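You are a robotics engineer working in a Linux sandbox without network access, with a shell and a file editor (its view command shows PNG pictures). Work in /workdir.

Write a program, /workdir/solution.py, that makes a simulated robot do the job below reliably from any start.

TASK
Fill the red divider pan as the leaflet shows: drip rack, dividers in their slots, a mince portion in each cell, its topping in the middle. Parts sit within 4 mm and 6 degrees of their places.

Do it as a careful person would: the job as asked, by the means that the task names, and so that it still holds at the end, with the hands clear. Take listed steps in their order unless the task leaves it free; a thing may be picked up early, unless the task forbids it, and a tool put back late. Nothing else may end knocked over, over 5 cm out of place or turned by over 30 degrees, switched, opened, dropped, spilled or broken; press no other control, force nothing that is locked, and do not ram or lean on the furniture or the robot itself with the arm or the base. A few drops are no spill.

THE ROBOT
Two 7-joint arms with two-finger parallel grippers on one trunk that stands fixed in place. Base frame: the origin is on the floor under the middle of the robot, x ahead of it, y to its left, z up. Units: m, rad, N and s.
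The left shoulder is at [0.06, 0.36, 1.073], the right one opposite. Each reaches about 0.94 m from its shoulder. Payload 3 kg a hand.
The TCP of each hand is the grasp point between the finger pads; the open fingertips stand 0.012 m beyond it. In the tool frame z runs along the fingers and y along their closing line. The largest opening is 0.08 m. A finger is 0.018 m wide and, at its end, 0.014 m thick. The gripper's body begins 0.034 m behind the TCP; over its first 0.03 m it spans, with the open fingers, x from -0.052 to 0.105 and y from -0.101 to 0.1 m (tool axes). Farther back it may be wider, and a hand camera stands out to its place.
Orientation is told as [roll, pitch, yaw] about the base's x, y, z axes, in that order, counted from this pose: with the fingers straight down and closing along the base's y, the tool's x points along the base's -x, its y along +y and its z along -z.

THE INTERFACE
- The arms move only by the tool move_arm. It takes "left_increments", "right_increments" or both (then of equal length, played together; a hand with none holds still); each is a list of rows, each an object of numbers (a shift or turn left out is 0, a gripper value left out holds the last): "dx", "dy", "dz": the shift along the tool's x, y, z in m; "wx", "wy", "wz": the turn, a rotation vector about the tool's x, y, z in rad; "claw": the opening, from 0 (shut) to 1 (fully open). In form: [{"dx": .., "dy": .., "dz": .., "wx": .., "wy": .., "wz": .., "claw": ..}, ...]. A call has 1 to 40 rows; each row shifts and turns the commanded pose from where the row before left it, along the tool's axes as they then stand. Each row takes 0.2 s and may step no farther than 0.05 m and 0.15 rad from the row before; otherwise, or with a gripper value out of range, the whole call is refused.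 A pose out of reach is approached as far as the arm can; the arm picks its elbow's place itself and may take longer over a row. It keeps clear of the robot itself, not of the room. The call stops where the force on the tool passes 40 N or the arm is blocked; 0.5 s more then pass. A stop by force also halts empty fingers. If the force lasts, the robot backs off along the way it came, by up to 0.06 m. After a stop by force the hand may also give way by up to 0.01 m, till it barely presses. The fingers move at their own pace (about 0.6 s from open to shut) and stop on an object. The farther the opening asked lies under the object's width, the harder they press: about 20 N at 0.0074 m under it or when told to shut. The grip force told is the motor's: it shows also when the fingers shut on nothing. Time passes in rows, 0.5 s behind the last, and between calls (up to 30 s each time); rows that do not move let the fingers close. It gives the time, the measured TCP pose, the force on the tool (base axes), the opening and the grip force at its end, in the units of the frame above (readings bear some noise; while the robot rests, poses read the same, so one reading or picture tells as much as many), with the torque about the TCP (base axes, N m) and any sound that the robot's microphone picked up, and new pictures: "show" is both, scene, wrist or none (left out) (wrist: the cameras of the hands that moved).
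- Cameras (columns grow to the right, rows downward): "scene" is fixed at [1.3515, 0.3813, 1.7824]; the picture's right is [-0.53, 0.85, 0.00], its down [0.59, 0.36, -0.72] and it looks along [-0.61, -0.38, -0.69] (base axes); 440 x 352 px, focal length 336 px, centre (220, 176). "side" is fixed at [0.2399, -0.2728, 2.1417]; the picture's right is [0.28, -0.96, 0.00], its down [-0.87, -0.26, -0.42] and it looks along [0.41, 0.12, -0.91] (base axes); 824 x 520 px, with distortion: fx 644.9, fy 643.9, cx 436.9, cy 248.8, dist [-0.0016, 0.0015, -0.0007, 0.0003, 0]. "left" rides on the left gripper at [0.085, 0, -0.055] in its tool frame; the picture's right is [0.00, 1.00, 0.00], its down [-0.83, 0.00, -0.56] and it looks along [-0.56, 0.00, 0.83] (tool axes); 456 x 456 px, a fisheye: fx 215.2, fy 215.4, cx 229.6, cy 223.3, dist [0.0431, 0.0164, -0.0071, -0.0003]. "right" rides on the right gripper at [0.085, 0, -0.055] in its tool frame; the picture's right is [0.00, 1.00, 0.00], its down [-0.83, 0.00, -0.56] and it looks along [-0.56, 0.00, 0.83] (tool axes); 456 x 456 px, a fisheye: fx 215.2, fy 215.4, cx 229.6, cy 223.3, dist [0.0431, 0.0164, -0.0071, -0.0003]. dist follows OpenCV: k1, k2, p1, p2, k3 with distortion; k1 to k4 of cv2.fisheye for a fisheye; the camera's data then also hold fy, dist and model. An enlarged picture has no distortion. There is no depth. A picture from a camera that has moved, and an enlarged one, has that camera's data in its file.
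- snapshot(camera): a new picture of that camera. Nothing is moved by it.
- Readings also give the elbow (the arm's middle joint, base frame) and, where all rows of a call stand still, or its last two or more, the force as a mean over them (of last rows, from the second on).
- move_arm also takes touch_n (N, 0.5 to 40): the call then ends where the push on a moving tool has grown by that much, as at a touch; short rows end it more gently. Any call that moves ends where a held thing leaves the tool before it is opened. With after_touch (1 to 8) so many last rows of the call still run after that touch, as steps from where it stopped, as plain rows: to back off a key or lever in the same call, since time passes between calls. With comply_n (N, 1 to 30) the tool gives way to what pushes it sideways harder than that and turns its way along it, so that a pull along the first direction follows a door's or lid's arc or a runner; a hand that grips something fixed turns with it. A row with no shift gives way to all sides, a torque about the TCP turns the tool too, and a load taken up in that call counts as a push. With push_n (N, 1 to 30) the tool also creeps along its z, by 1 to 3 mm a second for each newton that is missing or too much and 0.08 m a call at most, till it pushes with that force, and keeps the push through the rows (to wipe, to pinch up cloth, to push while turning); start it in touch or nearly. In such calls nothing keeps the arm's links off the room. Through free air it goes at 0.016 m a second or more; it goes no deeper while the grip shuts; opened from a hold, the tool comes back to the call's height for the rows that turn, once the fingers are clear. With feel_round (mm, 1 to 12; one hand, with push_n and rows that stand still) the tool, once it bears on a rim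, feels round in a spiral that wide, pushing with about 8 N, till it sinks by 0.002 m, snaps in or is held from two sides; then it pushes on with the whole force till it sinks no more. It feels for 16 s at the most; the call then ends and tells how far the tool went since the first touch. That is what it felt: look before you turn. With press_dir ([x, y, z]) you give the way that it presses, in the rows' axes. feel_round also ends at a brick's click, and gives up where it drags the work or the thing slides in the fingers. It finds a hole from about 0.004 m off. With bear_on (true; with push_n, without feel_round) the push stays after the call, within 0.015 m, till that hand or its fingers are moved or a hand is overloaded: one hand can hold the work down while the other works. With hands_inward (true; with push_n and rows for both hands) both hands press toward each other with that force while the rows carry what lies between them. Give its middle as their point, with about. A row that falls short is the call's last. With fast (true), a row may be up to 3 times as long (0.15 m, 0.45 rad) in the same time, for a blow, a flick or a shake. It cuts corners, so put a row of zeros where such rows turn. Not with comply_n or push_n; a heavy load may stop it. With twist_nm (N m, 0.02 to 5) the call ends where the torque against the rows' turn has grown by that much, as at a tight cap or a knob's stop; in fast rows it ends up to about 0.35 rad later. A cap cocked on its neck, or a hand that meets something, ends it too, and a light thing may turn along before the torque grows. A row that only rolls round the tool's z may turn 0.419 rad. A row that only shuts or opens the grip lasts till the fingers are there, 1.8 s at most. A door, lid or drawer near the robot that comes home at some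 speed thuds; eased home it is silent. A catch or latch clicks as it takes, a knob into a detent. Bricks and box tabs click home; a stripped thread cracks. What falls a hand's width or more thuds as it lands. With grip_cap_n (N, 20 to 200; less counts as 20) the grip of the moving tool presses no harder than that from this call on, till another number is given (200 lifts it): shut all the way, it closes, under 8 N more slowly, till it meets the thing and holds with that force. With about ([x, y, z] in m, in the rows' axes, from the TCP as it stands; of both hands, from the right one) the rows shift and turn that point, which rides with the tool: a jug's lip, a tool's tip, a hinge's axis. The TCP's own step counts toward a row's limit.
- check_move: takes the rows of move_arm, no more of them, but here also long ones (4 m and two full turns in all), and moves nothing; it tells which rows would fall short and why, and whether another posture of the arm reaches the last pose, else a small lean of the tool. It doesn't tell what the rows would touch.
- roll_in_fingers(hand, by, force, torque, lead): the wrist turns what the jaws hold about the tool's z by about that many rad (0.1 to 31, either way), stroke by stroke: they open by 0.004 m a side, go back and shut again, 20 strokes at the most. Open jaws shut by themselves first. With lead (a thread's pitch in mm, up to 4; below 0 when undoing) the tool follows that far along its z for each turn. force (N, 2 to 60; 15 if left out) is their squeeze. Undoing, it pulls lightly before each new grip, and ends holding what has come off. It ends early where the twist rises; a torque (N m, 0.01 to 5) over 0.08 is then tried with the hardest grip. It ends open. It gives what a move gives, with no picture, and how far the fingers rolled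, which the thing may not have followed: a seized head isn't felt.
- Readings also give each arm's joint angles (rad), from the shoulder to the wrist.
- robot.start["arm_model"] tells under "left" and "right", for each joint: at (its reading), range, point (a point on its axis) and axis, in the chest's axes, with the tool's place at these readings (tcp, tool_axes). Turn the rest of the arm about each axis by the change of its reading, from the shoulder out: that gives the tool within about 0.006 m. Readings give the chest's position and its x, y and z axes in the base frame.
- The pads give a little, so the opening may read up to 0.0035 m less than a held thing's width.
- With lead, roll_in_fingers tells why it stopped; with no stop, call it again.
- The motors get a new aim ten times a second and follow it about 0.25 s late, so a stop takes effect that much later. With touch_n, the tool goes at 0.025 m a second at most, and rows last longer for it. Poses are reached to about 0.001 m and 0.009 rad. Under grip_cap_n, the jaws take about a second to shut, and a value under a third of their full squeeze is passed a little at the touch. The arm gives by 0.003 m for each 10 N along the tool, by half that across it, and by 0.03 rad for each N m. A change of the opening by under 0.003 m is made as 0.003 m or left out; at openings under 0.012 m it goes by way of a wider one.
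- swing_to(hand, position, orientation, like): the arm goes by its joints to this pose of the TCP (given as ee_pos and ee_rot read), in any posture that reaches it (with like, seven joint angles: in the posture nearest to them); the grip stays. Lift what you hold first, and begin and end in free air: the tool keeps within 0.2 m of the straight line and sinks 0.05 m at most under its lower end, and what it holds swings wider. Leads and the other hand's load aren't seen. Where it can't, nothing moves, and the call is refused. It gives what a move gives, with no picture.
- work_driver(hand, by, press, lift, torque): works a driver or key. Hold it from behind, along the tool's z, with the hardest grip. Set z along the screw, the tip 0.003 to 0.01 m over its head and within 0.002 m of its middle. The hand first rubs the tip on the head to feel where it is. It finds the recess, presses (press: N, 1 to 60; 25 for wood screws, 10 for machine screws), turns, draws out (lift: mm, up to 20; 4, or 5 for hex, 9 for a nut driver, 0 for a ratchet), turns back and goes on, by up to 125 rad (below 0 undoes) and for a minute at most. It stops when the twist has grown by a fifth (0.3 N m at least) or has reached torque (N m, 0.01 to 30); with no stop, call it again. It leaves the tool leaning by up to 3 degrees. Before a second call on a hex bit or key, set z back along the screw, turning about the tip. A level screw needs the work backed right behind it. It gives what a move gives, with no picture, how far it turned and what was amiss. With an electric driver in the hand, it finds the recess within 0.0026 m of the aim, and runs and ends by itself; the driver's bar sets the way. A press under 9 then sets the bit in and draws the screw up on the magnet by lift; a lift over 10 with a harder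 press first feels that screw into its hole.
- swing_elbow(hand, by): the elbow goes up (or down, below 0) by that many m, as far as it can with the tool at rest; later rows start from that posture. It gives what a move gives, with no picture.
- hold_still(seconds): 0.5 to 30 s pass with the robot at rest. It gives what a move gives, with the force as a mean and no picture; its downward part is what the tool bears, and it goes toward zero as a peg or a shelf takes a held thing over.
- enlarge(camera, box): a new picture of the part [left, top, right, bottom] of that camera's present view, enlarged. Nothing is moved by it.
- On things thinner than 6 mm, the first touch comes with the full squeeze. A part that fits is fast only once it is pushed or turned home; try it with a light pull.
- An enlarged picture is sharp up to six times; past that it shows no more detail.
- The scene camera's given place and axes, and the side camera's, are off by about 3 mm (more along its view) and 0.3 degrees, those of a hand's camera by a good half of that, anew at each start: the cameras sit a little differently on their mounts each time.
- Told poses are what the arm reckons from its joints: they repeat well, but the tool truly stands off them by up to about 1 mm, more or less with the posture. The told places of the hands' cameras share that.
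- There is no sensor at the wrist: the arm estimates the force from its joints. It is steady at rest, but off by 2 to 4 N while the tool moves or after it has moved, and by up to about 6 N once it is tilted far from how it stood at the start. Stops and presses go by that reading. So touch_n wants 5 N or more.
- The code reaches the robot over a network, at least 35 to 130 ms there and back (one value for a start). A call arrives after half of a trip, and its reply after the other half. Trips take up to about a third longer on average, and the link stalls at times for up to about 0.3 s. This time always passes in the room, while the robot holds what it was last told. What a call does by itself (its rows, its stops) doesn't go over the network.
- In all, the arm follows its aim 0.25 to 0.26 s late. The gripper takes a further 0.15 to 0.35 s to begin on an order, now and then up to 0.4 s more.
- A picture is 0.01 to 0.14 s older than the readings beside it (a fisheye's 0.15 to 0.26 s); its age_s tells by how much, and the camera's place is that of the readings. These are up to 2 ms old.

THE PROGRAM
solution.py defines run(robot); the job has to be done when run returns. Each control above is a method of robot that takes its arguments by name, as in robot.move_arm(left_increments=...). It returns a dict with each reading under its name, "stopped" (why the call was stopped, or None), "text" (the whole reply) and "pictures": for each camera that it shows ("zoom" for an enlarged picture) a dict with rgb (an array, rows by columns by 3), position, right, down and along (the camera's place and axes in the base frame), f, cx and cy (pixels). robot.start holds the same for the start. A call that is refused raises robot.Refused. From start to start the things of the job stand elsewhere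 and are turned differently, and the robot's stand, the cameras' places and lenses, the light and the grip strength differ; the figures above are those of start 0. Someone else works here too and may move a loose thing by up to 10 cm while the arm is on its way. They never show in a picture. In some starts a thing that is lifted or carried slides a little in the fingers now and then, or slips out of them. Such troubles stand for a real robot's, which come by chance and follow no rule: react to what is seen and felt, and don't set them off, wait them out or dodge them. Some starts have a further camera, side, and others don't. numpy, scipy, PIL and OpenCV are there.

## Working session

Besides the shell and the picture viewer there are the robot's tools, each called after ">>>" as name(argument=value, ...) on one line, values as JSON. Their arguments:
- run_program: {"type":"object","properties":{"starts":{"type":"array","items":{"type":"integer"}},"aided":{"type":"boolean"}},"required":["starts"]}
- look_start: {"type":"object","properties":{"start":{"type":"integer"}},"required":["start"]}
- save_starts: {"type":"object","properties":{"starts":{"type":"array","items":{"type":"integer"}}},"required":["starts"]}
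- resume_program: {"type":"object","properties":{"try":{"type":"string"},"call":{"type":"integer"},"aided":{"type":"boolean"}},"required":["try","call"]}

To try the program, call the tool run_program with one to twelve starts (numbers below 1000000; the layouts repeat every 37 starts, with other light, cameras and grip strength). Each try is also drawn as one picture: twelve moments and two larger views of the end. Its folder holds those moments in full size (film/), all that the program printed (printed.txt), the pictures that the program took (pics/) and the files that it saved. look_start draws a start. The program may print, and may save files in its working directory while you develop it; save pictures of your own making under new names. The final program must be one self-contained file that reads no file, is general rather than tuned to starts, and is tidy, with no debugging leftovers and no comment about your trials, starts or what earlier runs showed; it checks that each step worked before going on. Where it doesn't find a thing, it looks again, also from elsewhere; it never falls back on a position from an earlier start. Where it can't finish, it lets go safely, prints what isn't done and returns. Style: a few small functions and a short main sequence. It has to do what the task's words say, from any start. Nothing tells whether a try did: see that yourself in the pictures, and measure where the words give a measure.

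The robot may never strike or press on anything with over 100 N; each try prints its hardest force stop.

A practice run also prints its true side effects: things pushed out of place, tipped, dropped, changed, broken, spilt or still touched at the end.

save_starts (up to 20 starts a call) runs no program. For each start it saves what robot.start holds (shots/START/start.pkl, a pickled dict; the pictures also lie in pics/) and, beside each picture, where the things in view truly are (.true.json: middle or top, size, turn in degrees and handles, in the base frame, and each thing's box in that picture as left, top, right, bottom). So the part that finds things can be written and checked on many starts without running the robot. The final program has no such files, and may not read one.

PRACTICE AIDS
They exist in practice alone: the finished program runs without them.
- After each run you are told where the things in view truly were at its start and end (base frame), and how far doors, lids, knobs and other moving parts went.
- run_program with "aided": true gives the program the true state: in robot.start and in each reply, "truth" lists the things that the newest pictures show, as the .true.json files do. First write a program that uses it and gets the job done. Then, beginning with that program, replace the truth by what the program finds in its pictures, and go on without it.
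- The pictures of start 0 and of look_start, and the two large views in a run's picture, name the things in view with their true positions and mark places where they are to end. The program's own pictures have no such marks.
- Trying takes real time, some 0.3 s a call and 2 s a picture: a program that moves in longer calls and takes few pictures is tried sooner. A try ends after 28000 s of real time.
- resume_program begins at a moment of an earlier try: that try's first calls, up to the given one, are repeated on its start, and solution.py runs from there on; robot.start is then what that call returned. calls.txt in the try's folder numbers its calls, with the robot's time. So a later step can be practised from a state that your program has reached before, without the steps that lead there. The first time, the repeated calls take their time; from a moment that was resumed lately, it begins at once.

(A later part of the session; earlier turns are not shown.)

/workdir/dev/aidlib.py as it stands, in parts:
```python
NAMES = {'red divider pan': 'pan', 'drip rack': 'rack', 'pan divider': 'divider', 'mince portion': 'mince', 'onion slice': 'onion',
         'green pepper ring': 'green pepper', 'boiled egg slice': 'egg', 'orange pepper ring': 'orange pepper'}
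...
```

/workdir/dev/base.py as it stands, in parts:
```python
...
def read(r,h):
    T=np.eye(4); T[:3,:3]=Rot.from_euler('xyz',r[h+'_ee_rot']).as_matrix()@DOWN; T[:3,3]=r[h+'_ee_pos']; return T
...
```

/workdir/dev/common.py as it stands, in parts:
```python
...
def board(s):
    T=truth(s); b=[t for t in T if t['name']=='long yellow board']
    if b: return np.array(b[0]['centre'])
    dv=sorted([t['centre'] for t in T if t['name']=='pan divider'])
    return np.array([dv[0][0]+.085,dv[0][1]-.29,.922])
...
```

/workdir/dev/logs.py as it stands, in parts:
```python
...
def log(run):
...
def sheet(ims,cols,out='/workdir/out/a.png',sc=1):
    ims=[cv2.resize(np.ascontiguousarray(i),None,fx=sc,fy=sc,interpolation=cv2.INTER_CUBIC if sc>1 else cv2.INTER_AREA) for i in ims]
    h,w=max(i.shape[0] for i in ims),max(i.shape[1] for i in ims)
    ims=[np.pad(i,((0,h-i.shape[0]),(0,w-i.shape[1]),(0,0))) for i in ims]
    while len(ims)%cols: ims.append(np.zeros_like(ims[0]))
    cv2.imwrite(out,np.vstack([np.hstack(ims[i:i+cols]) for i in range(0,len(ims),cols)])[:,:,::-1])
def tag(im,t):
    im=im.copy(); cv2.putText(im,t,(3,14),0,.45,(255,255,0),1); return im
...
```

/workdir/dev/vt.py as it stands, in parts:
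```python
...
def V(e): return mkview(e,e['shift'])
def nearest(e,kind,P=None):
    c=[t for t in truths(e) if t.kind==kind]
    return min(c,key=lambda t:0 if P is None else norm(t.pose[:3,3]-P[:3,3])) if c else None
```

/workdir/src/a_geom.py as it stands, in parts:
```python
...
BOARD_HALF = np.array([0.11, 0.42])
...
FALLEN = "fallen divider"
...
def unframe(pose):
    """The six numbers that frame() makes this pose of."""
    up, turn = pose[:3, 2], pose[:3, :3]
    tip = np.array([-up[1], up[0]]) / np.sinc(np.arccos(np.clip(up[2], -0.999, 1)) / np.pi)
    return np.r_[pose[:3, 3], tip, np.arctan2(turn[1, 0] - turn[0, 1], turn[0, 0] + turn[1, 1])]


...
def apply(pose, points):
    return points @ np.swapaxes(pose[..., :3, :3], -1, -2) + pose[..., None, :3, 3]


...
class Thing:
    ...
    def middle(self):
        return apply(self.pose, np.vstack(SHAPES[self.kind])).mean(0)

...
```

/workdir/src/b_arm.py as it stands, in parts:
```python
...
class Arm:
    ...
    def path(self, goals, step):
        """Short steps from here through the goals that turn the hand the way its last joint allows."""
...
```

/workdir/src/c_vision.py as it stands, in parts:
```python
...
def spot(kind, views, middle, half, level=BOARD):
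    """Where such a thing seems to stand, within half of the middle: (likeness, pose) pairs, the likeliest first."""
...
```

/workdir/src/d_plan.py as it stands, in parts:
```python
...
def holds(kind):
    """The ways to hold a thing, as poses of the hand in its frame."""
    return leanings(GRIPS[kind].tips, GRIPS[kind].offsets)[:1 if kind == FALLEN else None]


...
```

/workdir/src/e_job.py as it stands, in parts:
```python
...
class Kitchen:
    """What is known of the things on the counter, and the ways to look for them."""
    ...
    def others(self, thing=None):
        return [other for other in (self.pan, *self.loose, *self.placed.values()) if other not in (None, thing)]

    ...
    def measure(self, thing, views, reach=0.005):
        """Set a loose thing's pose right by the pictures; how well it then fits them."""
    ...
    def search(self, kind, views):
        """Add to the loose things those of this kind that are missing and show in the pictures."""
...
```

```bash
cd /workdir; for s in 78 79; do echo == $s; cut -c1-170 runs/032_start$s/notes.txt | head -70; done
```

```text
== 78
24 SURVEY 5 missing []
24    orange pepper err[1.1, -0.7, -1.5] tilt 31/21 yaw 0.0
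51 pre 6 rack 0.91 err[-0.3, -0.4, -0.2] tilt 1/0 yaw 0.1
54 pinch left 7.9 33.7 lean [-0.0, 1.0, 0.0]
57 DROPPING rack 8 22 [52.0, 207.0, 42.0]
64 LOST rack
69 BAD 7 rack 0 0.12 unseen true [236.7, -43.8, -4.0] 0 -30
90 SURVEY 11 missing []
90    orange pepper err[1.4, -0.3, -3.5] tilt 31/21 yaw 0.0
112 pre 12 rack 0.88 err[-0.5, -0.2, -0.0] tilt 1/0 yaw 0.2
116 pinch left 7.9 34.1 lean [0.0, 1.0, -32.0]
123 held 13 0.91 [-1.5, -1.3, 0.6] [-0.0, -0.0, -0.0] err[-1.1, 1.3, 0.9] tilt 1/1 yaw 0.2
123 pan True 0.75 [-0.15, -1.0] err[-0.1, 0.2, 0.0] tilt 0/0 yaw 0.0
130 STOP  the force on the tool changed by  [458.3, 34.0, 1004.0] 7.9 33.9
137 PUT 14 rack 0 0.86 [-0.7, -1.2, -0.5] [0.0, 0.0, 0.0] true [-1.0, -1.0, 0.0] 0 0
142 pre 15 divider 0.71 err[-0.7, 1.3, 0.3] tilt 0/0 yaw -0.3
146 pinch left 1.8 34.2 lean [-0.0, -0.0, -90.0]
148 DROPPING divider 2 12 [-44.0, 195.0, 27.0]
154 LOST divider
159 BAD 16 divider 54 0.26 unseen true [222.3, -1.7, -1.0] 0 2
179 SURVEY 20 missing []
179    divider err[-3.2, 26.2, -11.5] tilt 0/0 yaw -0.9
179    orange pepper err[1.8, -0.1, -2.9] tilt 32/21 yaw 0.0
194 pre 21 divider 0.63 err[-0.9, 26.2, -11.6] tilt 0/0 yaw 0.6
198 pinch left 1.8 34.6 lean [0.0, -0.0, -89.0]
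203 held 22 None [-0.0, 0.0, 0.0] [0.0, 0.0, -0.0] err[0.7, 27.1, -13.0] tilt 0/0 yaw 0.1
203 pan True 0.71 [-0.03, -0.91] err[0.2, 0.0, 0.0] tilt 0/0 yaw 0.3
209 STOP  the force on the tool changed by  [511.6, 29.9, 1017.4] 1.8 34.1
209 BLOCKED divider [-0.14, -3.78, 35.4]
212 held 23 None [0.0, -0.0, -0.0] [0.0, -0.0, -0.0] err[0.7, 27.1, -14.2] tilt 0/2 yaw 0.2
212 pan True 0.72 [0.03, -0.06] err[0.2, -0.0, 0.0] tilt 0/0 yaw 0.2
218 STOP  the force on the tool changed by  [510.4, 30.5, 1016.4] 1.8 34.2
219 STOP  the force on the tool changed by  [510.8, 30.7, 1015.4] 1.8 33.8
219 BLOCKED divider [0.53, -3.02, 33.4]
222 held 24 None [-0.0, -0.0, 0.0] [-0.0, 0.0, 0.0] err[0.8, 27.7, -14.7] tilt 0/3 yaw 0.3
222 pan True 0.74 [0.03, 0.09] err[0.3, 0.1, 0.0] tilt 0/0 yaw 0.2
228 STOP  the force on the tool changed by  [513.2, 31.5, 1012.3] 1.8 34.1
229 STOP  the force on the tool changed by  [513.5, 30.9, 1008.8] 1.8 34.2
230 STOP  the force on the tool changed by  [513.1, 31.5, 1007.9] 1.8 34.1
230 BLOCKED divider [-0.2, -2.2, 25.9]
233 held 25 None [0.0, -0.0, -0.0] [-0.0, -0.0, 0.0] err[0.6, 27.6, -20.4] tilt 0/14 yaw 0.2
233 pan True 0.74 [-0.23, 0.09] err[0.0, 0.2, 0.0] tilt 0/0 yaw 0.3
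240 STOP  the force on the tool changed by  [511.2, 33.9, 1004.6] 1.8 34.5
241 STOP  the force on the tool changed by  [511.6, 34.2, 1003.8] 1.8 33.8
241 BLOCKED divider [-0.04, -1.61, 21.8]
244 held 26 None [-0.0, 0.0, -0.0] [0.0, 0.0, 0.0] err[0.9, 27.8, -21.8] tilt 0/17 yaw -0.6
244 pan True 0.72 [0.13, -0.04] err[0.2, 0.1, 0.0] tilt 0/0 yaw 0.2
250 STOP  the force on the tool changed by  [511.6, 29.8, 1003.2] 1.8 33.6
251 STOP  the force on the tool changed by  [512.1, 30.0, 1001.8] 1.8 33.8
252 STOP  the force on the tool changed by  [510.9, 30.2, 1000.6] 1.8 34.2
253 STOP  the force on the tool changed by  [511.0, 30.1, 999.7] 1.8 33.4
253 BLOCKED divider [-0.64, -1.7, 17.7]
256 held 27 None [-0.0, -0.0, -0.0] [-0.0, -0.0, -0.0] err[0.8, 27.2, -26.1] tilt 0/24 yaw -0.4
256 pan True 0.73 [0.12, -0.25] err[0.3, 0.9, 0.0] tilt 0/0 yaw 0.2
262 STOP  the force on the tool changed by  [508.1, 31.9, 997.5] 1.8 34.1
264 STOP  the force on the tool changed by  [508.9, 32.2, 996.4] 1.8 34.4
264 BLOCKED divider [0.07, -1.44, 14.4]
266 held 28 None [-0.0, 0.0, 0.0] [0.0, 0.0, -0.0] err[1.0, 27.3, -27.7] tilt 0/26 yaw -0.5
266 pan True 0.72 [-0.36, 0.2] err[-0.1, 1.1, 0.0] tilt 0/0 yaw 0.3
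273 STOP  the force on the tool changed by  [513.9, 32.2, 995.3] 1.8 33.8
274 STOP  the force on the tool changed by  [513.5, 32.3, 994.0] 1.8 34.1
281 BAD 29 divider 54 0.21 unseen true [-20.9, 0.8, 28.0] 45 1
302 SURVEY 33 missing ['divider', 'divider', 'divider']
302    orange pepper err[2.3, -0.0, -1.9] tilt 31/21 yaw 0.0
319 BAD 34 divider 54 0.22 unseen true [-20.9, 0.8, 28.0] 45 1
342 SURVEY 38 missing ['divider', 'divider', 'divider']
342    orange pepper err[-0.0, 0.1, -5.4] tilt 31/21 yaw 0.0
358 BAD 39 divider 54 0.21 unseen true [-20.9, 0.8, 28.0] 45 1
382 SURVEY 43 missing ['divider', 'divider', 'divider']
382    orange pepper err[0.5, -0.9, -3.0] tilt 31/21 yaw 0.0
== 79
27 SURVEY 5 missing []
52 pre 6 rack 0.91 err[0.1, 0.5, 0.5] tilt 1/0 yaw 0.1
56 pinch left 7.9 26.7 lean [0.0, 1.0, -0.0]
62 held 7 0.82 [0.4, 0.3, -0.3] [-0.0, -0.0, 0.0] err[-0.7, 0.6, 1.1] tilt 0/0 yaw 0.0
62 pan True 0.75 [-0.19, 0.27] err[0.2, 0.5, 0.0] tilt 0/0 yaw 0.3
81 PUT 8 rack 0 0.81 [0.3, 0.4, 0.1] [-0.0, 0.0, 0.0] true [0.0, 0.0, 0.0] 0 0
87 pre 9 divider 0.74 err[0.9, 0.4, 0.1] tilt 0/0 yaw 0.1
91 pinch left 1.9 26.9 lean [0.0, 0.0, -90.0]
99 held 10 None [0.0, 0.0, 0.0] [0.0, 0.0, 0.0] err[-0.9, 0.2, -1.7] tilt 0/0 yaw 0.2
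99 pan True 0.76 [-0.84, 0.86] err[0.2, 0.7, 0.0] tilt 0/0 yaw 0.1
118 PUT 11 divider 54 0.93 [1.2, 0.1, -1.1] [-0.0, -0.0, -0.0] true [1.0, -0.5, 0.0] 0 0
124 pre 12 divider 0.74 err[0.8, 1.1, 0.5] tilt 0/0 yaw -0.2
127 pinch left 1.9 26.5 lean [-0.0, 0.0, -90.0]
129 DROPPING divider 2 25 [-87.0, 277.0, 27.0]
136 LOST divider
141 BAD 13 divider 0 0.24 unseen true [1.0, 54.0, 0.0] 0 0
159 SURVEY 17 missing []
159    divider err[-5.0, 14.8, -11.4] tilt 0/0 yaw -0.2
173 pre 18 divider 0.69 err[-0.2, 15.1, -11.3] tilt 0/0 yaw 0.1
176 pinch left 1.9 27.1 lean [0.0, -0.0, -86.0]
184 held 19 None [-0.0, 0.0, -0.0] [0.0, 0.0, 0.0] err[-15.4, -0.3, -11.3] tilt 0/0 yaw 0.2
190 PAN False None [8.49, -0.29] err[0.9, 0.3, 0.0] tilt 0/0 yaw -0.2
197 held 21 None [-0.0, 0.0, -0.0] [0.0, -0.0, -0.0] err[-15.6, 0.5, -11.4] tilt 0/0 yaw -0.1
197 pan True 0.77 [-0.41, 0.32] err[0.5, 0.6, 0.0] tilt 0/0 yaw -0.4
204 STOP  the force on the tool changed by  [746.9, 185.2, 1011.0] 1.9 27.1
205 STOP  the force on the tool changed by  [747.5, 185.2, 1008.9] 1.9 26.8
206 STOP  the force on the tool changed by  [746.8, 185.1, 1005.5] 1.9 26.6
207 STOP  the force on the tool changed by  [747.7, 185.6, 1001.1] 1.9 26.9
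207 BLOCKED divider [-0.81, 0.03, 19.1]
210 held 22 None [0.0, -0.0, -0.0] [-0.0, -0.0, 0.0] err[-18.1, 0.1, -18.3] tilt 0/20 yaw -0.4
210 pan True 0.79 [0.12, -0.07] err[0.6, 0.5, 0.0] tilt 0/0 yaw -0.4
217 STOP  the force on the tool changed by  [747.7, 187.0, 1000.0] 1.9 27.0
218 STOP  the force on the tool changed by  [748.1, 186.4, 998.0] 1.9 27.0
219 STOP  the force on the tool changed by  [747.9, 186.8, 994.4] 1.9 27.4
220 STOP  the force on the tool changed by  [748.3, 186.4, 992.7] 1.9 26.7
232 BAD 23 divider 0 0.25 unseen true [16.0, 0.6, 26.0] 39 0
250 SURVEY 27 missing ['divider', 'divider', 'divider']
263 BAD 28 divider 0 0.22 unseen true [16.0, 0.6, 26.0] 39 0
285 SURVEY 32 missing ['divider', 'divider', 'divider']
300 BAD 33 divider 0 0.23 unseen true [16.0, 0.6, 26.0] 39 0
318 SURVEY 37 missing ['divider', 'divider', 'divider']
332 BAD 38 divider 0 0.23 unseen true [16.0, 0.6, 26.0] 39 0
349 SURVEY 42 missing ['divider', 'divider', 'divider']
349    mince err[-0.0, -2.7, -0.2] tilt 11/0 yaw -0.6
362 BAD 43 divider 0 0.22 unseen true [16.0, 0.6, 26.0] 39 0
366 HOP True left [-1.34, -0.204, 1.244, 2.023, 0.002, 0.951, -2.435]
370 HOP True left [-1.442, -0.318, 1.658, 1.868, 0.066, 1.086, -2.135]
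386 SURVEY 47 missing ['divider', 'divider', 'divider']
400 BAD 48 divider 0 0.21 unseen true [16.0, 0.6, 26.0] 39 0
417 SURVEY 52 missing ['divider', 'divider', 'divider']
431 BAD 53 divider 0 0.24 unseen true [16.0, 0.6, 26.0] 39 0
449 SURVEY 57 missing ['divider', 'divider', 'divider']
463 BAD 58 divider 0 0.22 unseen true [16.0, 0.6, 26.0] 39 0
481 SURVEY 62 missing ['divider', 'divider', 'divider']
496 BAD 63 divider 0 0.22 unseen true [16.0, 0.6, 26.0] 39 0
500 HOP True left [-1.211, 0.105, 1.169, 1.894, -0.349, 1.004, -2.253]
513 SURVEY 67 missing ['divider', 'divider', 'divider']
528 BAD 68 divider 0 0.24 unseen true [16.0, 0.6, 26.0] 39 0
541 cpu 118.91 229
```

```bash
cd /workdir; python dev/logs.py 032_start78 15 17 18 19 20 21 22 29; for s in 77 80; do echo == $s; cut -c1-170 runs/032_start$s/notes.txt | head -40; done
```

```text
== 77
35 SURVEY 5 missing []
62 pre 6 rack 0.81 err[-0.8, -0.4, 0.3] tilt 3/3 yaw 0.1
66 pinch left 7.7 37.7 lean [-2.0, 1.0, -18.0]
69 DROPPING rack 4 36 [74.0, 364.0, 176.0]
76 LOST rack
84 BAD 7 rack 0 0.16 unseen true [52.0, 339.0, -7.0] 2 -32
110 SURVEY 11 missing []
110    mince err[0.6, -2.5, 0.3] tilt 14/20 yaw -0.8
132 pre 12 rack 0.85 err[-1.2, 0.2, 0.7] tilt 2/2 yaw -0.3
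136 pinch left 7.7 37.8 lean [-1.0, 2.0, -33.0]
146 held 13 0.86 [1.3, 0.2, -1.2] [-0.0, -1.0, 0.0] err[1.0, 0.0, 0.8] tilt 0/1 yaw 0.6
146 pan True 0.7 [-1.66, 0.02] err[-0.3, 0.3, 0.0] tilt 0/0 yaw 0.2
161 PUT 14 rack 0 0.87 [-0.7, -0.2, 0.3] [-0.0, -0.0, -0.0] true [-1.0, -1.0, 0.0] 0 0
167 pre 15 divider 0.72 err[-0.2, 1.3, 0.1] tilt 0/0 yaw 0.4
171 pinch left 1.5 38.2 lean [-10.0, -0.0, -90.0]
174 DROPPING divider 8 26 [-63.0, 174.0, 78.0]
181 LOST divider
188 BAD 16 divider 54 0.25 unseen true [-85.0, 92.5, -13.0] 0 30
222 SURVEY 20 missing []
222    divider err[19.9, 49.9, 0.6] tilt 0/0 yaw -30.2
222    onion err[-3.0, -1.8, 0.4] tilt 0/0 yaw 0.0
239 pre 21 divider 0.6 err[21.5, 50.1, 0.6] tilt 0/0 yaw -24.4
243 pinch left 0.0 29.6 lean [-10.0, -1.0, -85.0]
272 SURVEY 25 missing []
272    divider err[22.9, 49.4, 0.4] tilt 0/0 yaw -30.0
272    onion err[-3.0, -2.9, 0.2] tilt 0/0 yaw 0.0
291 pre 26 divider 0.63 err[22.7, 49.4, 0.4] tilt 0/0 yaw -24.7
295 pinch left 0.0 29.3 lean [-10.0, -1.0, -85.0]
323 SURVEY 30 missing ['divider', 'divider', 'divider']
323    mince err[3.0, 0.3, -0.1] tilt 14/20 yaw 0.4
338 BAD 31 divider 54 0.19 unseen true [-85.0, 92.5, -13.0] 0 30
365 SURVEY 35 missing []
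365    divider err[19.9, 49.2, 0.7] tilt 0/0 yaw -29.8
365    mince err[0.7, -3.7, -0.5] tilt 15/19 yaw 0.1
378 pre 36 divider 0.6 err[21.2, 49.4, 0.6] tilt 0/0 yaw -24.0
382 pinch left 0.0 29.9 lean [-10.0, -1.0, -84.0]
411 SURVEY 40 missing []
411    divider err[23.1, 49.5, 0.4] tilt 0/0 yaw -30.6
411    onion err[-3.1, -3.0, 0.2] tilt 0/0 yaw 0.0
431 pre 41 divider 0.54 err[23.5, 49.3, 0.5] tilt 0/0 yaw -25.2
== 80
25 SURVEY 5 missing []
51 pre 6 rack 0.83 err[-0.4, -0.1, -0.1] tilt 0/0 yaw -0.3
54 pinch left 8.0 26.0 lean [-0.0, 1.0, -1.0]
61 held 7 0.73 [-0.5, -0.9, -0.1] [-1.0, -0.0, 0.0] err[-0.9, 0.2, 0.8] tilt 1/1 yaw 0.5
61 pan True 0.7 [-0.83, 0.54] err[0.5, -0.0, 0.0] tilt 0/0 yaw 0.0
75 PUT 8 rack 0 0.81 [0.6, 0.1, -0.7] [0.0, -0.0, 0.0] true [1.0, 0.0, 0.0] 0 0
81 pre 9 divider 0.61 err[-0.4, 0.2, 0.4] tilt 0/0 yaw -0.0
85 pinch left 1.9 26.0 lean [-0.0, -0.0, -90.0]
88 DROPPING divider 6 25 [-57.0, 183.0, 76.0]
94 LOST divider
100 BAD 10 divider 54 0.2 unseen true [-114.0, 95.5, -36.0] 90 14
123 SURVEY 14 missing ['divider', 'divider', 'divider']
138 BAD 15 divider 54 0.19 unseen true [-114.0, 95.5, -36.0] 90 14
163 SURVEY 19 missing ['divider', 'divider', 'divider']
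176 BAD 20 divider 54 0.2 unseen true [-114.0, 95.5, -36.0] 90 14
199 SURVEY 24 missing ['divider', 'divider', 'divider']
214 BAD 25 divider 54 0.2 unseen true [-114.0, 95.5, -36.0] 90 14
237 SURVEY 29 missing ['divider', 'divider', 'divider']
250 BAD 30 divider 54 0.22 unseen true [-114.0, 95.5, -36.0] 90 14
273 SURVEY 34 missing ['divider', 'divider', 'divider']
288 BAD 35 divider 54 0.2 unseen true [-114.0, 95.5, -36.0] 90 14
310 HOP True left [1.236, 0.386, -1.222, 1.63, 0.15, 1.593, -0.808]
312 SURVEY 39 missing ['divider', 'divider', 'divider']
325 BAD 40 divider 54 0.18 unseen true [-114.0, 95.5, -36.0] 90 14
356 SURVEY 44 missing ['divider', 'divider', 'divider']
372 BAD 45 divider 54 0.17 unseen true [-114.0, 95.5, -36.0] 90 14
376 HOP True right [-1.412, 0.429, 1.944, 2.035, -0.726, 1.278, -1.576]
404 SURVEY 49 missing ['divider', 'divider', 'divider']
418 BAD 50 divider 54 0.21 unseen true [-114.0, 95.5, -36.0] 90 14
442 SURVEY 54 missing ['divider', 'divider', 'divider']
458 BAD 55 divider 54 0.19 unseen true [-114.0, 95.5, -36.0] 90 14
482 SURVEY 59 missing ['divider', 'divider', 'divider']
495 BAD 60 divider 54 0.21 unseen true [-114.0, 95.5, -36.0] 90 14
500 cpu 111.47 229
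```

View /workdir/out/a.png

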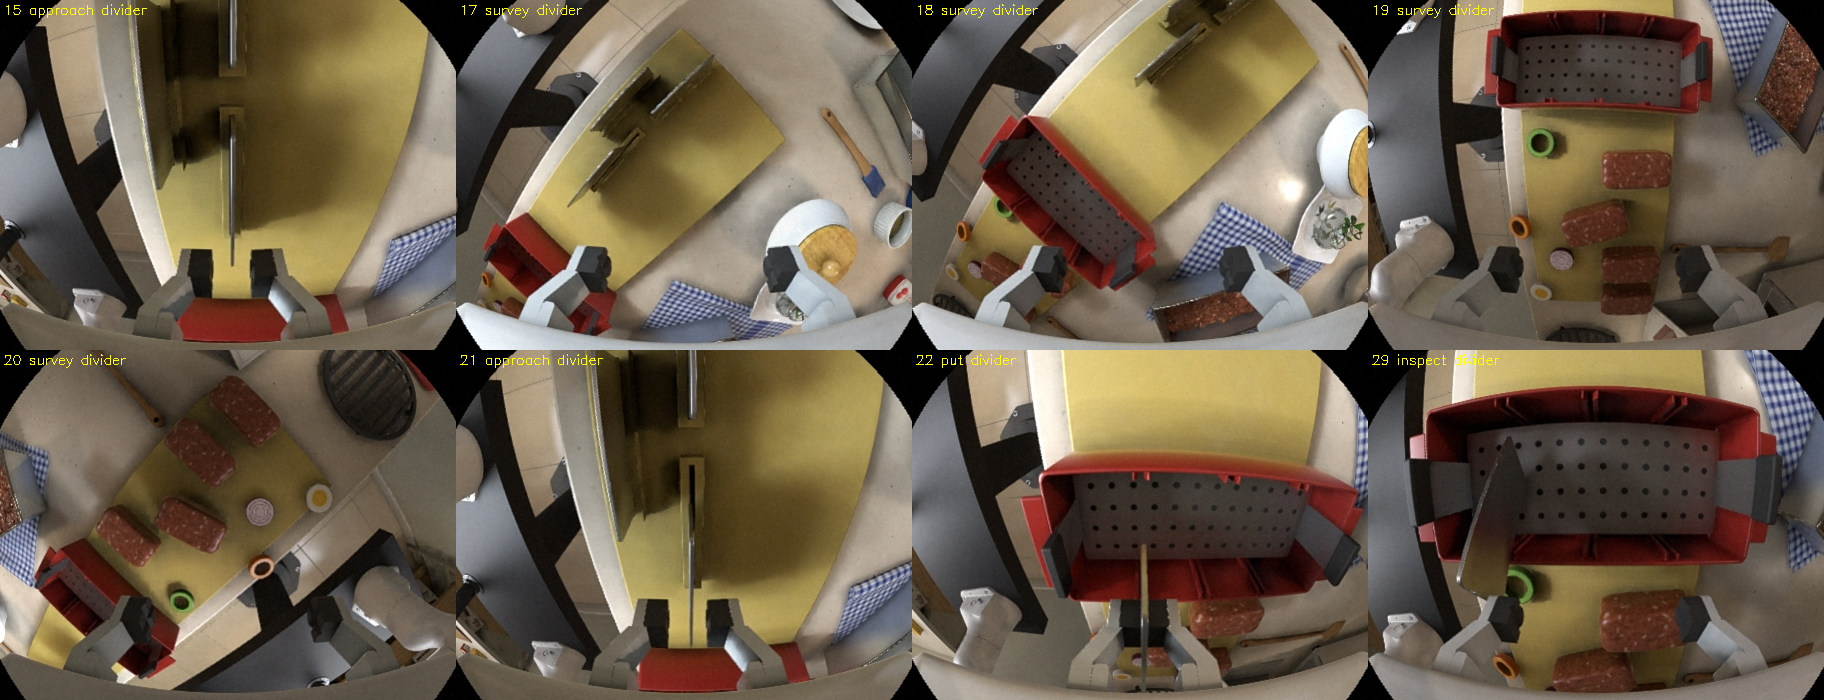

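```bash
cd /workdir; for d in runs/*; do if [ -f $d/notes.txt ] && ! grep -q DROPPING $d/notes.txt; then if grep -q "LOST" $d/notes.txt; then echo "== $d"; grep -A1 "LOST" $d/notes.txt | grep -v '^--' | cut -c1-130 | head -8; fi; fi; done; cat dev/slips.py | head -40; ls runs | wc -l; ls runs | sed 's/_.*//' | uniq -c | tr '\n' ' '
```

```text
== runs/019_start58
291 LOST mince
295 BAD 26 mince 28 0.13 unseen true [-0.8, 53.7, 0.0] 0 1
356 LOST mince
361 BAD 32 mince 28 0.18 unseen true [-0.8, 53.7, 0.0] 0 1
== runs/023_start57
477 LOST onion
481 BAD 35 onion 82 0.48 unseen true [-112.0, -82.5, -55.3] 0 0
704 LOST orange pepper
707 BAD 56 orange pepper -82 0.09 unseen true [2.0, -3.5, -0.3] 0 -0
== runs/023_start63
74 LOST rack
83 BAD 7 rack 0 0.15 unseen true [35.0, 270.0, -4.0] 0 -5
178 LOST divider
185 BAD 16 divider 54 0.25 unseen true [-87.0, 131.5, -24.0] 90 -7
== runs/023_start66
111 LOST divider
118 BAD 10 divider 54 0.17 unseen true [-44.0, 130.5, -28.0] 105 8
== runs/023_start67
194 LOST divider
201 BAD 16 divider -54 0.22 unseen true [1.0, 53.5, 0.0] 0 0
== runs/023_start69
179 LOST divider
186 BAD 16 divider -54 0.25 unseen true [1.0, 54.7, 0.0] 0 0
== runs/023_start72
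609 LOST orange pepper
615 PUT 53 orange pepper -82 0.74 [0.3, -1.6, -0.0] [0.0, 0.0, 0.0] true [0.0, -0.5, -0.3] 0 0
import glob,re,sys
for f in sorted(glob.glob('runs/0[12]*/notes.txt')):
    if int(f[5:8])<int(sys.argv[1]): continue
    L=open(f).read().split('\n'); o=[]; kind=None; fresh=False
    for l in L:
        w=l.split()
        if len(w)<2: continue
        if w[1]=='pre': kind=w[3][0]
        if w[1]=='pinch': fresh=True
        if w[1]=='LOST': o.append(kind+':OUT'); fresh=False
        if w[1]=='held' and fresh and 'err' in l:
            b=[eval(x) for x in re.findall(r'\[.*?\]',l)]; z=b[2][2]-b[0][2]; fresh=False
            o.append(kind+(':%.0f'%z if abs(z)>2.1 else ''))
    print(f[5:16],' '.join(o))
98
      1 002       1 004       1 005       1 006       1 007       1 008       1 009       1 010       3 011      12 012       1 013       2 014       1 015       1 016       1 017      12 018      12 019       2 020      12 021       1 022      12 023       1 024       1 025       1 026       1 027       1 028       1 029       1 030       1 031      10 032 
```

```bash
cd /workdir; cut -c1-170 runs/032_start75/notes.txt | head -42; python - <<'E'
import sys; sys.path.insert(0,'dev')
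from logs import *
a=log('032_start80'); b=log('032_start77'); c=log('032_start75')
sheet([tag(e['pic']['rgb'][30:380],t) for e,t in ((a[11],'80:11'),(a[12],'80:12'),(b[17],'77:17'),(b[18],'77:18'),(b[21],'77:21'),(c[12],'75:12'),(c[13],'75:13'),(c[14],'75:14'))],4)
E
```

```text
32 SURVEY 5 missing []
58 pre 6 rack 0.74 err[-0.5, -0.8, 0.6] tilt 3/3 yaw -0.5
62 pinch left 7.8 44.6 lean [0.0, -9.0, 18.0]
66 DROPPING rack 8 18 [29.0, 212.0, 68.0]
71 held 7 0.32 [-0.0, -0.0, -0.0] [0.0, -0.0, -0.0] err[-1.0, 0.9, 10.4] tilt 2/15 yaw 0.2
71 pan True 0.73 [-0.04, 0.26] err[-0.6, -0.1, 0.0] tilt 0/0 yaw 0.6
76 STOP  the force on the tool changed by  [662.9, -41.2, 1065.4] 7.7 32.3
77 STOP  the force on the tool changed by  [663.2, -40.8, 1065.1] 7.7 32.1
77 BLOCKED rack [-24.19, -0.74, 60.23]
80 held 8 0.4 [0.0, 0.0, 0.0] [0.0, 0.0, 0.0] err[-0.0, -0.0, 8.6] tilt 0/14 yaw -0.5
80 pan True 0.66 [0.41, -0.65] err[-0.2, -0.8, 0.0] tilt 0/0 yaw 0.2
84 STOP  the force on the tool changed by  [662.3, -39.5, 1065.1] 7.7 32.5
85 STOP  the force on the tool changed by  [662.3, -39.9, 1064.8] 7.7 32.0
85 BLOCKED rack [-24.7, -0.67, 59.93]
88 held 9 0.38 [-0.0, 0.0, 0.0] [-0.0, -0.0, -0.0] err[0.1, 0.6, 9.1] tilt 1/15 yaw 0.2
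88 pan True 0.72 [0.0, 0.17] err[-0.2, -0.6, 0.0] tilt 0/0 yaw 0.3
92 STOP  the force on the tool changed by  [663.0, -42.3, 1064.3] 7.8 32.2
93 STOP  the force on the tool changed by  [662.3, -42.2, 1064.6] 7.8 32.8
93 BLOCKED rack [-24.99, -0.15, 59.73]
97 held 10 0.35 [0.0, 0.0, 0.0] [-0.0, -0.0, 0.0] err[0.6, -0.0, 8.8] tilt 0/16 yaw 0.4
97 pan True 0.69 [-0.56, 0.09] err[-0.7, -0.5, 0.0] tilt 0/0 yaw 0.2
100 STOP  the force on the tool changed by  [663.8, -40.4, 1064.3] 7.8 32.5
101 STOP  the force on the tool changed by  [664.5, -41.1, 1064.0] 7.8 33.1
101 BLOCKED rack [-24.06, -0.67, 59.13]
105 held 11 0.29 [-0.0, 0.0, 0.0] [-0.0, 0.0, 0.0] err[1.4, 0.3, 9.0] tilt 1/17 yaw 0.1
105 pan True 0.69 [-0.1, 0.06] err[-0.8, -0.4, 0.0] tilt 0/0 yaw 0.2
108 STOP  the force on the tool changed by  [659.8, -41.6, 1065.2] 7.8 32.4
110 STOP  the force on the tool changed by  [660.4, -41.8, 1064.5] 7.8 32.6
110 BLOCKED rack [-24.07, -1.35, 59.63]
113 held 12 0.32 [-0.0, 0.0, 0.0] [-0.0, 0.0, -0.0] err[2.4, -0.1, 8.7] tilt 1/18 yaw 0.3
113 pan True 0.69 [-0.66, -0.08] err[-0.5, -0.5, 0.0] tilt 0/0 yaw -0.0
117 STOP  the force on the tool changed by  [661.6, -38.2, 1064.1] 7.8 32.4
118 STOP  the force on the tool changed by  [661.4, -38.3, 1064.0] 7.8 32.6
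118 BLOCKED rack [-23.92, -0.81, 59.13]
122 held 13 0.3 [0.0, 0.0, 0.0] [-0.0, 0.0, 0.0] err[1.8, 1.0, 9.0] tilt 0/19 yaw -0.1
122 pan True 0.67 [-0.02, -0.34] err[-0.5, -0.9, 0.0] tilt 0/0 yaw -0.1
125 STOP  the force on the tool changed by  [661.2, -44.9, 1064.0] 7.8 32.6
126 STOP  the force on the tool changed by  [661.1, -44.8, 1063.9] 7.8 32.2
126 BLOCKED rack [-24.12, -0.96, 59.03]
138 BAD 14 rack 0 0.19 unseen true [11.0, 1.0, 17.0] 36 0
164 SURVEY 18 missing ['rack']
181 BAD 19 rack 0 0.23 unseen true [11.0, 1.0, 17.0] 36 0
```

View /workdir/out/a.png

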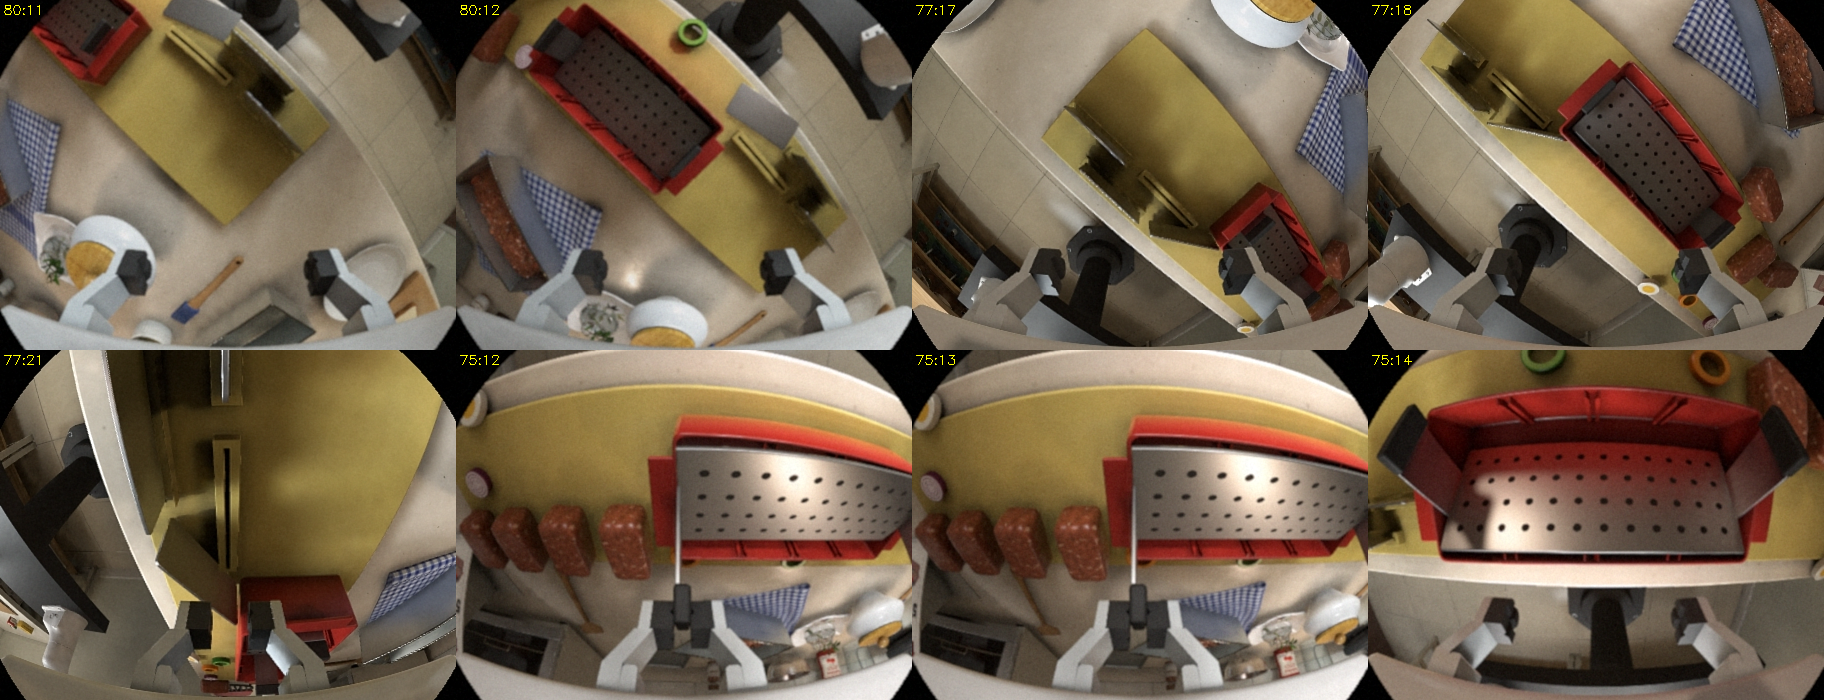

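```bash
cd /workdir; cat dev/aidlib.py | head -40; cat dev/rdiv.sh; cat dev/resume_div.py; ls dev; cat > dev/t_fall.py <<'E'
exec(open('dev/vt.py').read())
import sys
class R: start={}
def kitchen(e):
    k=Kitchen(R); k.board=e['board']
    T=[Thing(*t) for t in e['things']]; k.pan=[t for t in T if t.kind=='pan'][0]; k.loose=[t for t in T if t.kind not in('pan',FALLEN)]
    return k
for run,idx in (('032_start80',(11,12,13,14)),('032_start80',(16,17,18,19)),('032_start80',(21,22,23,24)),('032_start77',(17,18,19,20)),('032_start78',(17,18,19,20)),('032_start79',(14,15,16,17))):
    L=log(run); views=[V(L[i]) for i in idx]; k=kitchen(L[idx[-1]+1]); print(run,idx)
    tr={tuple(np.round(t['centre'],3)):(t['tilt'],t['yaw']) for i in idx for t in L[i]['truth'] if NAMES.get(t['name'])=='divider'}; print(tr)
    for kind in (FALLEN,'divider'):
        for lk,pose in spot(kind,views,k.board[:2,3],BOARD_HALF+.13)[:7]:
            th=Thing(kind,pose); held=any(o.holds(th.middle()) for o in k.others() if o.kind!='divider')
            q=k.measure(th,sorted(views,key=lambda v:norm(v.eye-pose[:3,3]))[:2],.008)
            print('  ',kind[:4],'%.2f %.2f'%(lk,q),(pose[:2,3]*1000).round(),np.degrees(unframe(pose)[5]).round(),(apply(inv(k.board),pose[None,:3,3])[0,:2]*1000).round(),'in' if held else '')
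E
sed -i 's/^def nearest(e,kind/def nearest_true(e,kind/' dev/vt.py; python dev/t_fall.py
```

```text
NAMES = {'red divider pan': 'pan', 'drip rack': 'rack', 'pan divider': 'divider', 'mince portion': 'mince', 'onion slice': 'onion',
         'green pepper ring': 'green pepper', 'boiled egg slice': 'egg', 'orange pepper ring': 'orange pepper'}
HEIGHT = dict(pan=.062, rack=.084, divider=.049, mince=.042)


def true_pose(t, board):
    kind = NAMES[t['name']]
    yaw = np.radians(t['yaw']) + (0 if kind == 'divider' else np.pi / 2)
    e = (inv(board) @ [*t['centre'], 1])[:2]
    out = np.array([np.sign(e[0]), 0]) if abs(e[0]) - .11 > abs(e[1]) - .42 else np.array([0, np.sign(e[1])])
    if kind == 'rack':
        out = np.array([-np.sin(yaw), np.cos(yaw)]); out *= np.sign(out[1])
    tilt = np.radians(t['tilt']) * np.array([-out[1], out[0]])
    return frame(*t['centre'], *tilt, wrapped(yaw, np.pi)) @ frame(z=-HEIGHT.get(kind, .011) / 2)


def true_board(T):
    b = [t for t in T if t['name'] == 'long yellow board']
    if b:
        return frame(*b[0]['centre'][:2], BOARD, yaw=np.radians(b[0]['yaw'] + 90))
    dv = sorted([t['centre'] for t in T if t['name'] == 'pan divider'])
    return frame(dv[0][0] + .085, dv[0][1] - .29, BOARD)
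#!/bin/bash
# dev/rdiv.sh x y : build a resume program for the divider steps
cd /workdir
cat src/a_geom.py src/c_vision.py src/b_arm.py src/d_plan.py src/e_job.py > solution.py
echo -e "\n\nBOARD_AT = ($1, $2)" >> solution.py
cat ${3:-dev/resume_div.py} dev/aidlib.py dev/spy.py >> solution.py
python -c "import solution" && rm -rf __pycache__
def run(robot):
    cook = Cook(robot); cook.now = 'divider'
    cook.board = frame(*BOARD_AT, BOARD)
    for arm in cook.arms: arm.mount_errors = []
    cook.survey(); cook.survey()
    for step in STEPS[:4]:
        cook.inspect(step)
    cook.survey()
    for step in STEPS[1:4]:
        note('FILL', step.along, cook.fill(step))
    for arm in cook.arms: cook.park(arm)
acc.py
aid1.py
aidlib.py
base.py
build.sh
cal.py
common.py
d005.npy
d007.npy
divset.py
divstat.py
divtest.py
dropper.py
ends.py
exp1.py
exp2.py
exp3.py
heldset.py
heldtest.py
holdertest.py
logs.py
meas.py
mont.py
plantest.py
rdiv.sh
reach.py
resume_div.py
slips.py
spy.py
sub.py
t_grip.py
t_off.py
vt.py
032_start80 (11, 12, 13, 14)
{(np.float64(0.558), np.float64(0.388), np.float64(0.946)): (0, -90.0), (np.float64(0.509), np.float64(0.208), np.float64(0.923)): (90, -76.0), (np.float64(0.515), np.float64(0.324), np.float64(0.946)): (0, -90.0)}
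   fall 0.52 0.64 [510. 208.] -75.0 [-91. 174.] 
   fall 0.51 0.13 [ 786. -492.] 0.0 [ 188. -525.] 
   fall 0.51 0.42 [786. 558.] 0.0 [184. 525.] 
   fall 0.51 0.10 [ 814. -464.] -90.0 [ 216. -497.] 
   fall 0.51 0.06 [384. 530.] -90.0 [-218.  495.] 
   fall 0.51 0.05 [412. 558.] 0.0 [-190.  523.] 
   fall 0.48 0.05 [814. 530.] -90.0 [212. 497.] 
   divi 0.47 0.26 [558. 376.] -90.0 [-43. 342.] 
   divi 0.44 0.46 [360. 530.] -90.0 [-242.  495.] 
   divi 0.44 0.59 [360. 478.] -90.0 [-242.  443.] 
   divi 0.44 0.57 [360. 496.] -90.0 [-242.  461.] 
   divi 0.44 0.09 [566.  -0.] -90.0 [-34. -34.] in
   divi 0.43 0.23 [838. 344.] -90.0 [237. 311.] 
   divi 0.43 0.42 [786. 582.] 0.0 [184. 549.] 
032_start80 (16, 17, 18, 19)
{(np.float64(0.558), np.float64(0.388), np.float64(0.946)): (0, -90.0), (np.float64(0.509), np.float64(0.208), np.float64(0.923)): (90, -76.0), (np.float64(0.515), np.float64(0.324), np.float64(0.946)): (0, -90.0)}
   fall 0.53 0.04 [383. 532.] -90.0 [-218.  495.] 
   fall 0.52 0.38 [785. 560.] 0.0 [184. 525.] 
   fall 0.51 0.04 [ 383. -462.] -90.0 [-214. -499.] 
   fall 0.51 0.08 [ 411. -490.] 0.0 [-186. -527.] 
   fall 0.51 0.05 [411. 560.] 0.0 [-190.  523.] 
   fall 0.49 0.15 [ 813. -242.] -90.0 [ 215. -277.] 
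   fall 0.49 0.55 [511. 208.] -75.0 [-89. 172.] 
   divi 0.51 0.05 [565.   8.] -90.0 [-34. -28.] in
   divi 0.49 0.32 [559. 384.] -90.0 [-41. 348.] 
   divi 0.47 0.11 [565.  50.] -90.0 [-34.  14.] in
   divi 0.46 0.11 [565. 116.] -90.0 [-34.  80.] in
   divi 0.43 0.18 [ 359. -186.] -90.0 [-239. -223.] 
   divi 0.43 0.23 [ 359. -336.] -90.0 [-239. -373.] 
   divi 0.42 0.26 [ 359. -234.] -90.0 [-239. -271.] 
032_start80 (21, 22, 23, 24)
{(np.float64(0.558), np.float64(0.388), np.float64(0.946)): (0, -90.0), (np.float64(0.509), np.float64(0.208), np.float64(0.923)): (90, -76.0), (np.float64(0.515), np.float64(0.324), np.float64(0.946)): (0, -90.0)}
   fall 0.52 0.70 [510. 208.] -75.0 [-91. 173.] 
   fall 0.51 0.13 [ 786. -492.] 0.0 [ 189. -525.] 
   fall 0.51 0.35 [786. 558.] 0.0 [183. 525.] 
   fall 0.51 0.04 [384. 530.] -90.0 [-219.  495.] 
   fall 0.51 0.05 [412. 558.] 0.0 [-191.  523.] 
   fall 0.51 0.08 [ 814. -464.] -90.0 [ 217. -497.] 
   fall 0.48 0.09 [814. 530.] -90.0 [211. 497.] 
   divi 0.49 0.49 [360. 254.] -90.0 [-241.  219.] 
   divi 0.49 0.50 [360. 274.] -90.0 [-241.  239.] 
   divi 0.47 0.20 [516. 318.] -90.0 [-86. 284.] 
   divi 0.44 0.40 [558. 380.] -90.0 [-44. 346.] 
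   divi 0.44 0.17 [ 786. -516.] 0.0 [ 189. -549.] 
   divi 0.42 0.37 [786. 582.] 0.0 [183. 549.] 
   divi 0.41 0.15 [838.  32.] -90.0 [238.  -1.] 
032_start77 (17, 18, 19, 20)
{(np.float64(0.723), np.float64(0.415), np.float64(0.946)): (0, -90.0), (np.float64(0.705), np.float64(0.232), np.float64(0.946)): (0, -60.0), (np.float64(0.68), np.float64(0.35), np.float64(0.946)): (0, -90.0)}
   fall 0.51 0.10 [ 579. -464.] 0.0 [-189. -526.] 
   fall 0.51 0.07 [551. 558.] -90.0 [-215.  496.] 
   fall 0.51 0.09 [579. 586.] 0.0 [-187.  524.] 
   fall 0.51 0.04 [ 551. -436.] -90.0 [-217. -498.] 
   fall 0.47 0.19 [ 983. -200.] -90.0 [ 216. -262.] 
   fall 0.47 0.21 [ 983. -316.] -90.0 [ 215. -378.] 
   fall 0.45 0.00 [767.  32.] -90.0 [ -0. -30.] in
   divi 0.54 0.66 [709. 226.] -60.0 [-58. 164.] 
   divi 0.51 0.27 [723. 404.] -90.0 [-43. 342.] 
   divi 0.50 0.35 [733. 134.] -90.0 [-34.  72.] in
   divi 0.46 0.49 [733.  36.] -90.0 [-34. -26.] in
   divi 0.42 0.36 [527. 558.] -90.0 [-239.  496.] 
   divi 0.41 0.40 [527. 342.] -90.0 [-239.  280.] 
   divi 0.40 0.22 [1007.  112.] -90.0 [240.  50.] 
032_start78 (17, 18, 19, 20)
{(np.float64(0.523), np.float64(0.415), np.float64(0.946)): (0, -90.0), (np.float64(0.521), np.float64(0.256), np.float64(0.958)): (0, -90.0), (np.float64(0.48), np.float64(0.35), np.float64(0.946)): (0, -90.0)}
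   fall 0.51 0.12 [ 377. -464.] 0.0 [-190. -525.] 
   fall 0.51 0.08 [ 349. -436.] -90.0 [-218. -497.] 
   fall 0.49 0.21 [ 779. -312.] -90.0 [ 213. -375.] 
   fall 0.48 0.15 [ 779. -196.] -90.0 [ 213. -259.] 
   fall 0.47 0.08 [779. 558.] -90.0 [216. 495.] 
   fall 0.45 0.33 [ 751. -282.] -3.0 [ 185. -345.] 
   fall 0.44 0.27 [ 753. -220.] -6.0 [ 187. -283.] 
   divi 0.53 0.57 [517. 260.] -90.0 [-47. 198.] 
   divi 0.52 0.50 [521. 404.] -90.0 [-43. 342.] 
   divi 0.45 0.18 [ 325. -186.] -90.0 [-241. -247.] 
   divi 0.43 0.22 [325. 344.] -90.0 [-239.  283.] 
   divi 0.43 0.24 [325. 382.] -90.0 [-239.  321.] 
   divi 0.42 0.27 [ 325. -234.] -90.0 [-241. -295.] 
   divi 0.42 0.15 [751. 610.] 0.0 [188. 547.] 
032_start79 (14, 15, 16, 17)
{(np.float64(0.673), np.float64(0.515), np.float64(0.946)): (0, -90.0), (np.float64(0.741), np.float64(0.24), np.float64(0.959)): (0, 0.0), (np.float64(0.63), np.float64(0.436), np.float64(0.958)): (0, -86.0)}
   fall 0.51 0.07 [501. 657.] -90.0 [-215.  496.] 
   fall 0.51 0.11 [529. 685.] 0.0 [-187.  524.] 
   fall 0.50 0.15 [ 931. -337.] -90.0 [ 213. -498.] 
   fall 0.47 0.16 [ 903. -365.] 0.0 [ 185. -526.] 
   fall 0.46 0.22 [931. -97.] -90.0 [ 214. -258.] 
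   fall 0.46 0.23 [ 931. -213.] -90.0 [ 214. -374.] 
   fall 0.46 0.68 [741. 107.] 3.0 [ 24. -54.] in
   divi 0.52 0.16 [673. 503.] -90.0 [-44. 342.] 
   divi 0.45 0.52 [477.  79.] -90.0 [-240.  -82.] 
   divi 0.45 0.00 [683. 237.] -90.0 [-34.  76.] in
   divi 0.45 0.54 [ 477. -231.] -90.0 [-240. -392.] 
   divi 0.44 0.41 [477. 229.] -90.0 [-240.   68.] 
   divi 0.44 0.45 [477. 255.] -90.0 [-240.   94.] 
   divi 0.44 0.40 [477. 343.] -90.0 [-240.  182.] 
```

```bash
cd /workdir; ls runs/032_start77; for p in "77 188" "78 159" "79 141" "80 100"; do set -- $p; echo == $1; awk -v t=$2 '{print}' runs/032_start$1/calls.txt | grep -n "" | awk -F'[ :]+' '{print}' | sed -n 1,2p | cut -c1-100; python - <<E
import re
for l in open('runs/032_start$1/calls.txt'):
    m=re.search(r'([\d.]+) s',l)
    if m and abs(float(m.group(1))-$2)<1.5: print(l[:100].strip())
import sys; sys.path.insert(0,'dev')
from logs import *
print(log('032_start$1')[-1]['board'][:2,3])
E
done
```

```text
calls.txt
film
film.png
log.pks
notes.txt
pics
printed.txt
solution.py
== 77
1:1 3.5 s move_arm
2:2 7.3 s move_arm
67 186.7 s move_arm
68 188.3 s move_arm
[0.767722   0.06161929]
== 78
1:1 2.5 s move_arm
2:2 5.3 s move_arm
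66 158.7 s move_arm
[0.56494751 0.06227346]
== 79
1:1 3.4 s move_arm
2:2 7.3 s move_arm
58 139.8 s move_arm
59 141.4 s move_arm
[0.71651603 0.16148673]
== 80
1:1 3.3 s move_arm
2:2 6.0 s move_arm
42 98.7 s move_arm
43 100.3 s move_arm
[0.5997134  0.03457164]
```

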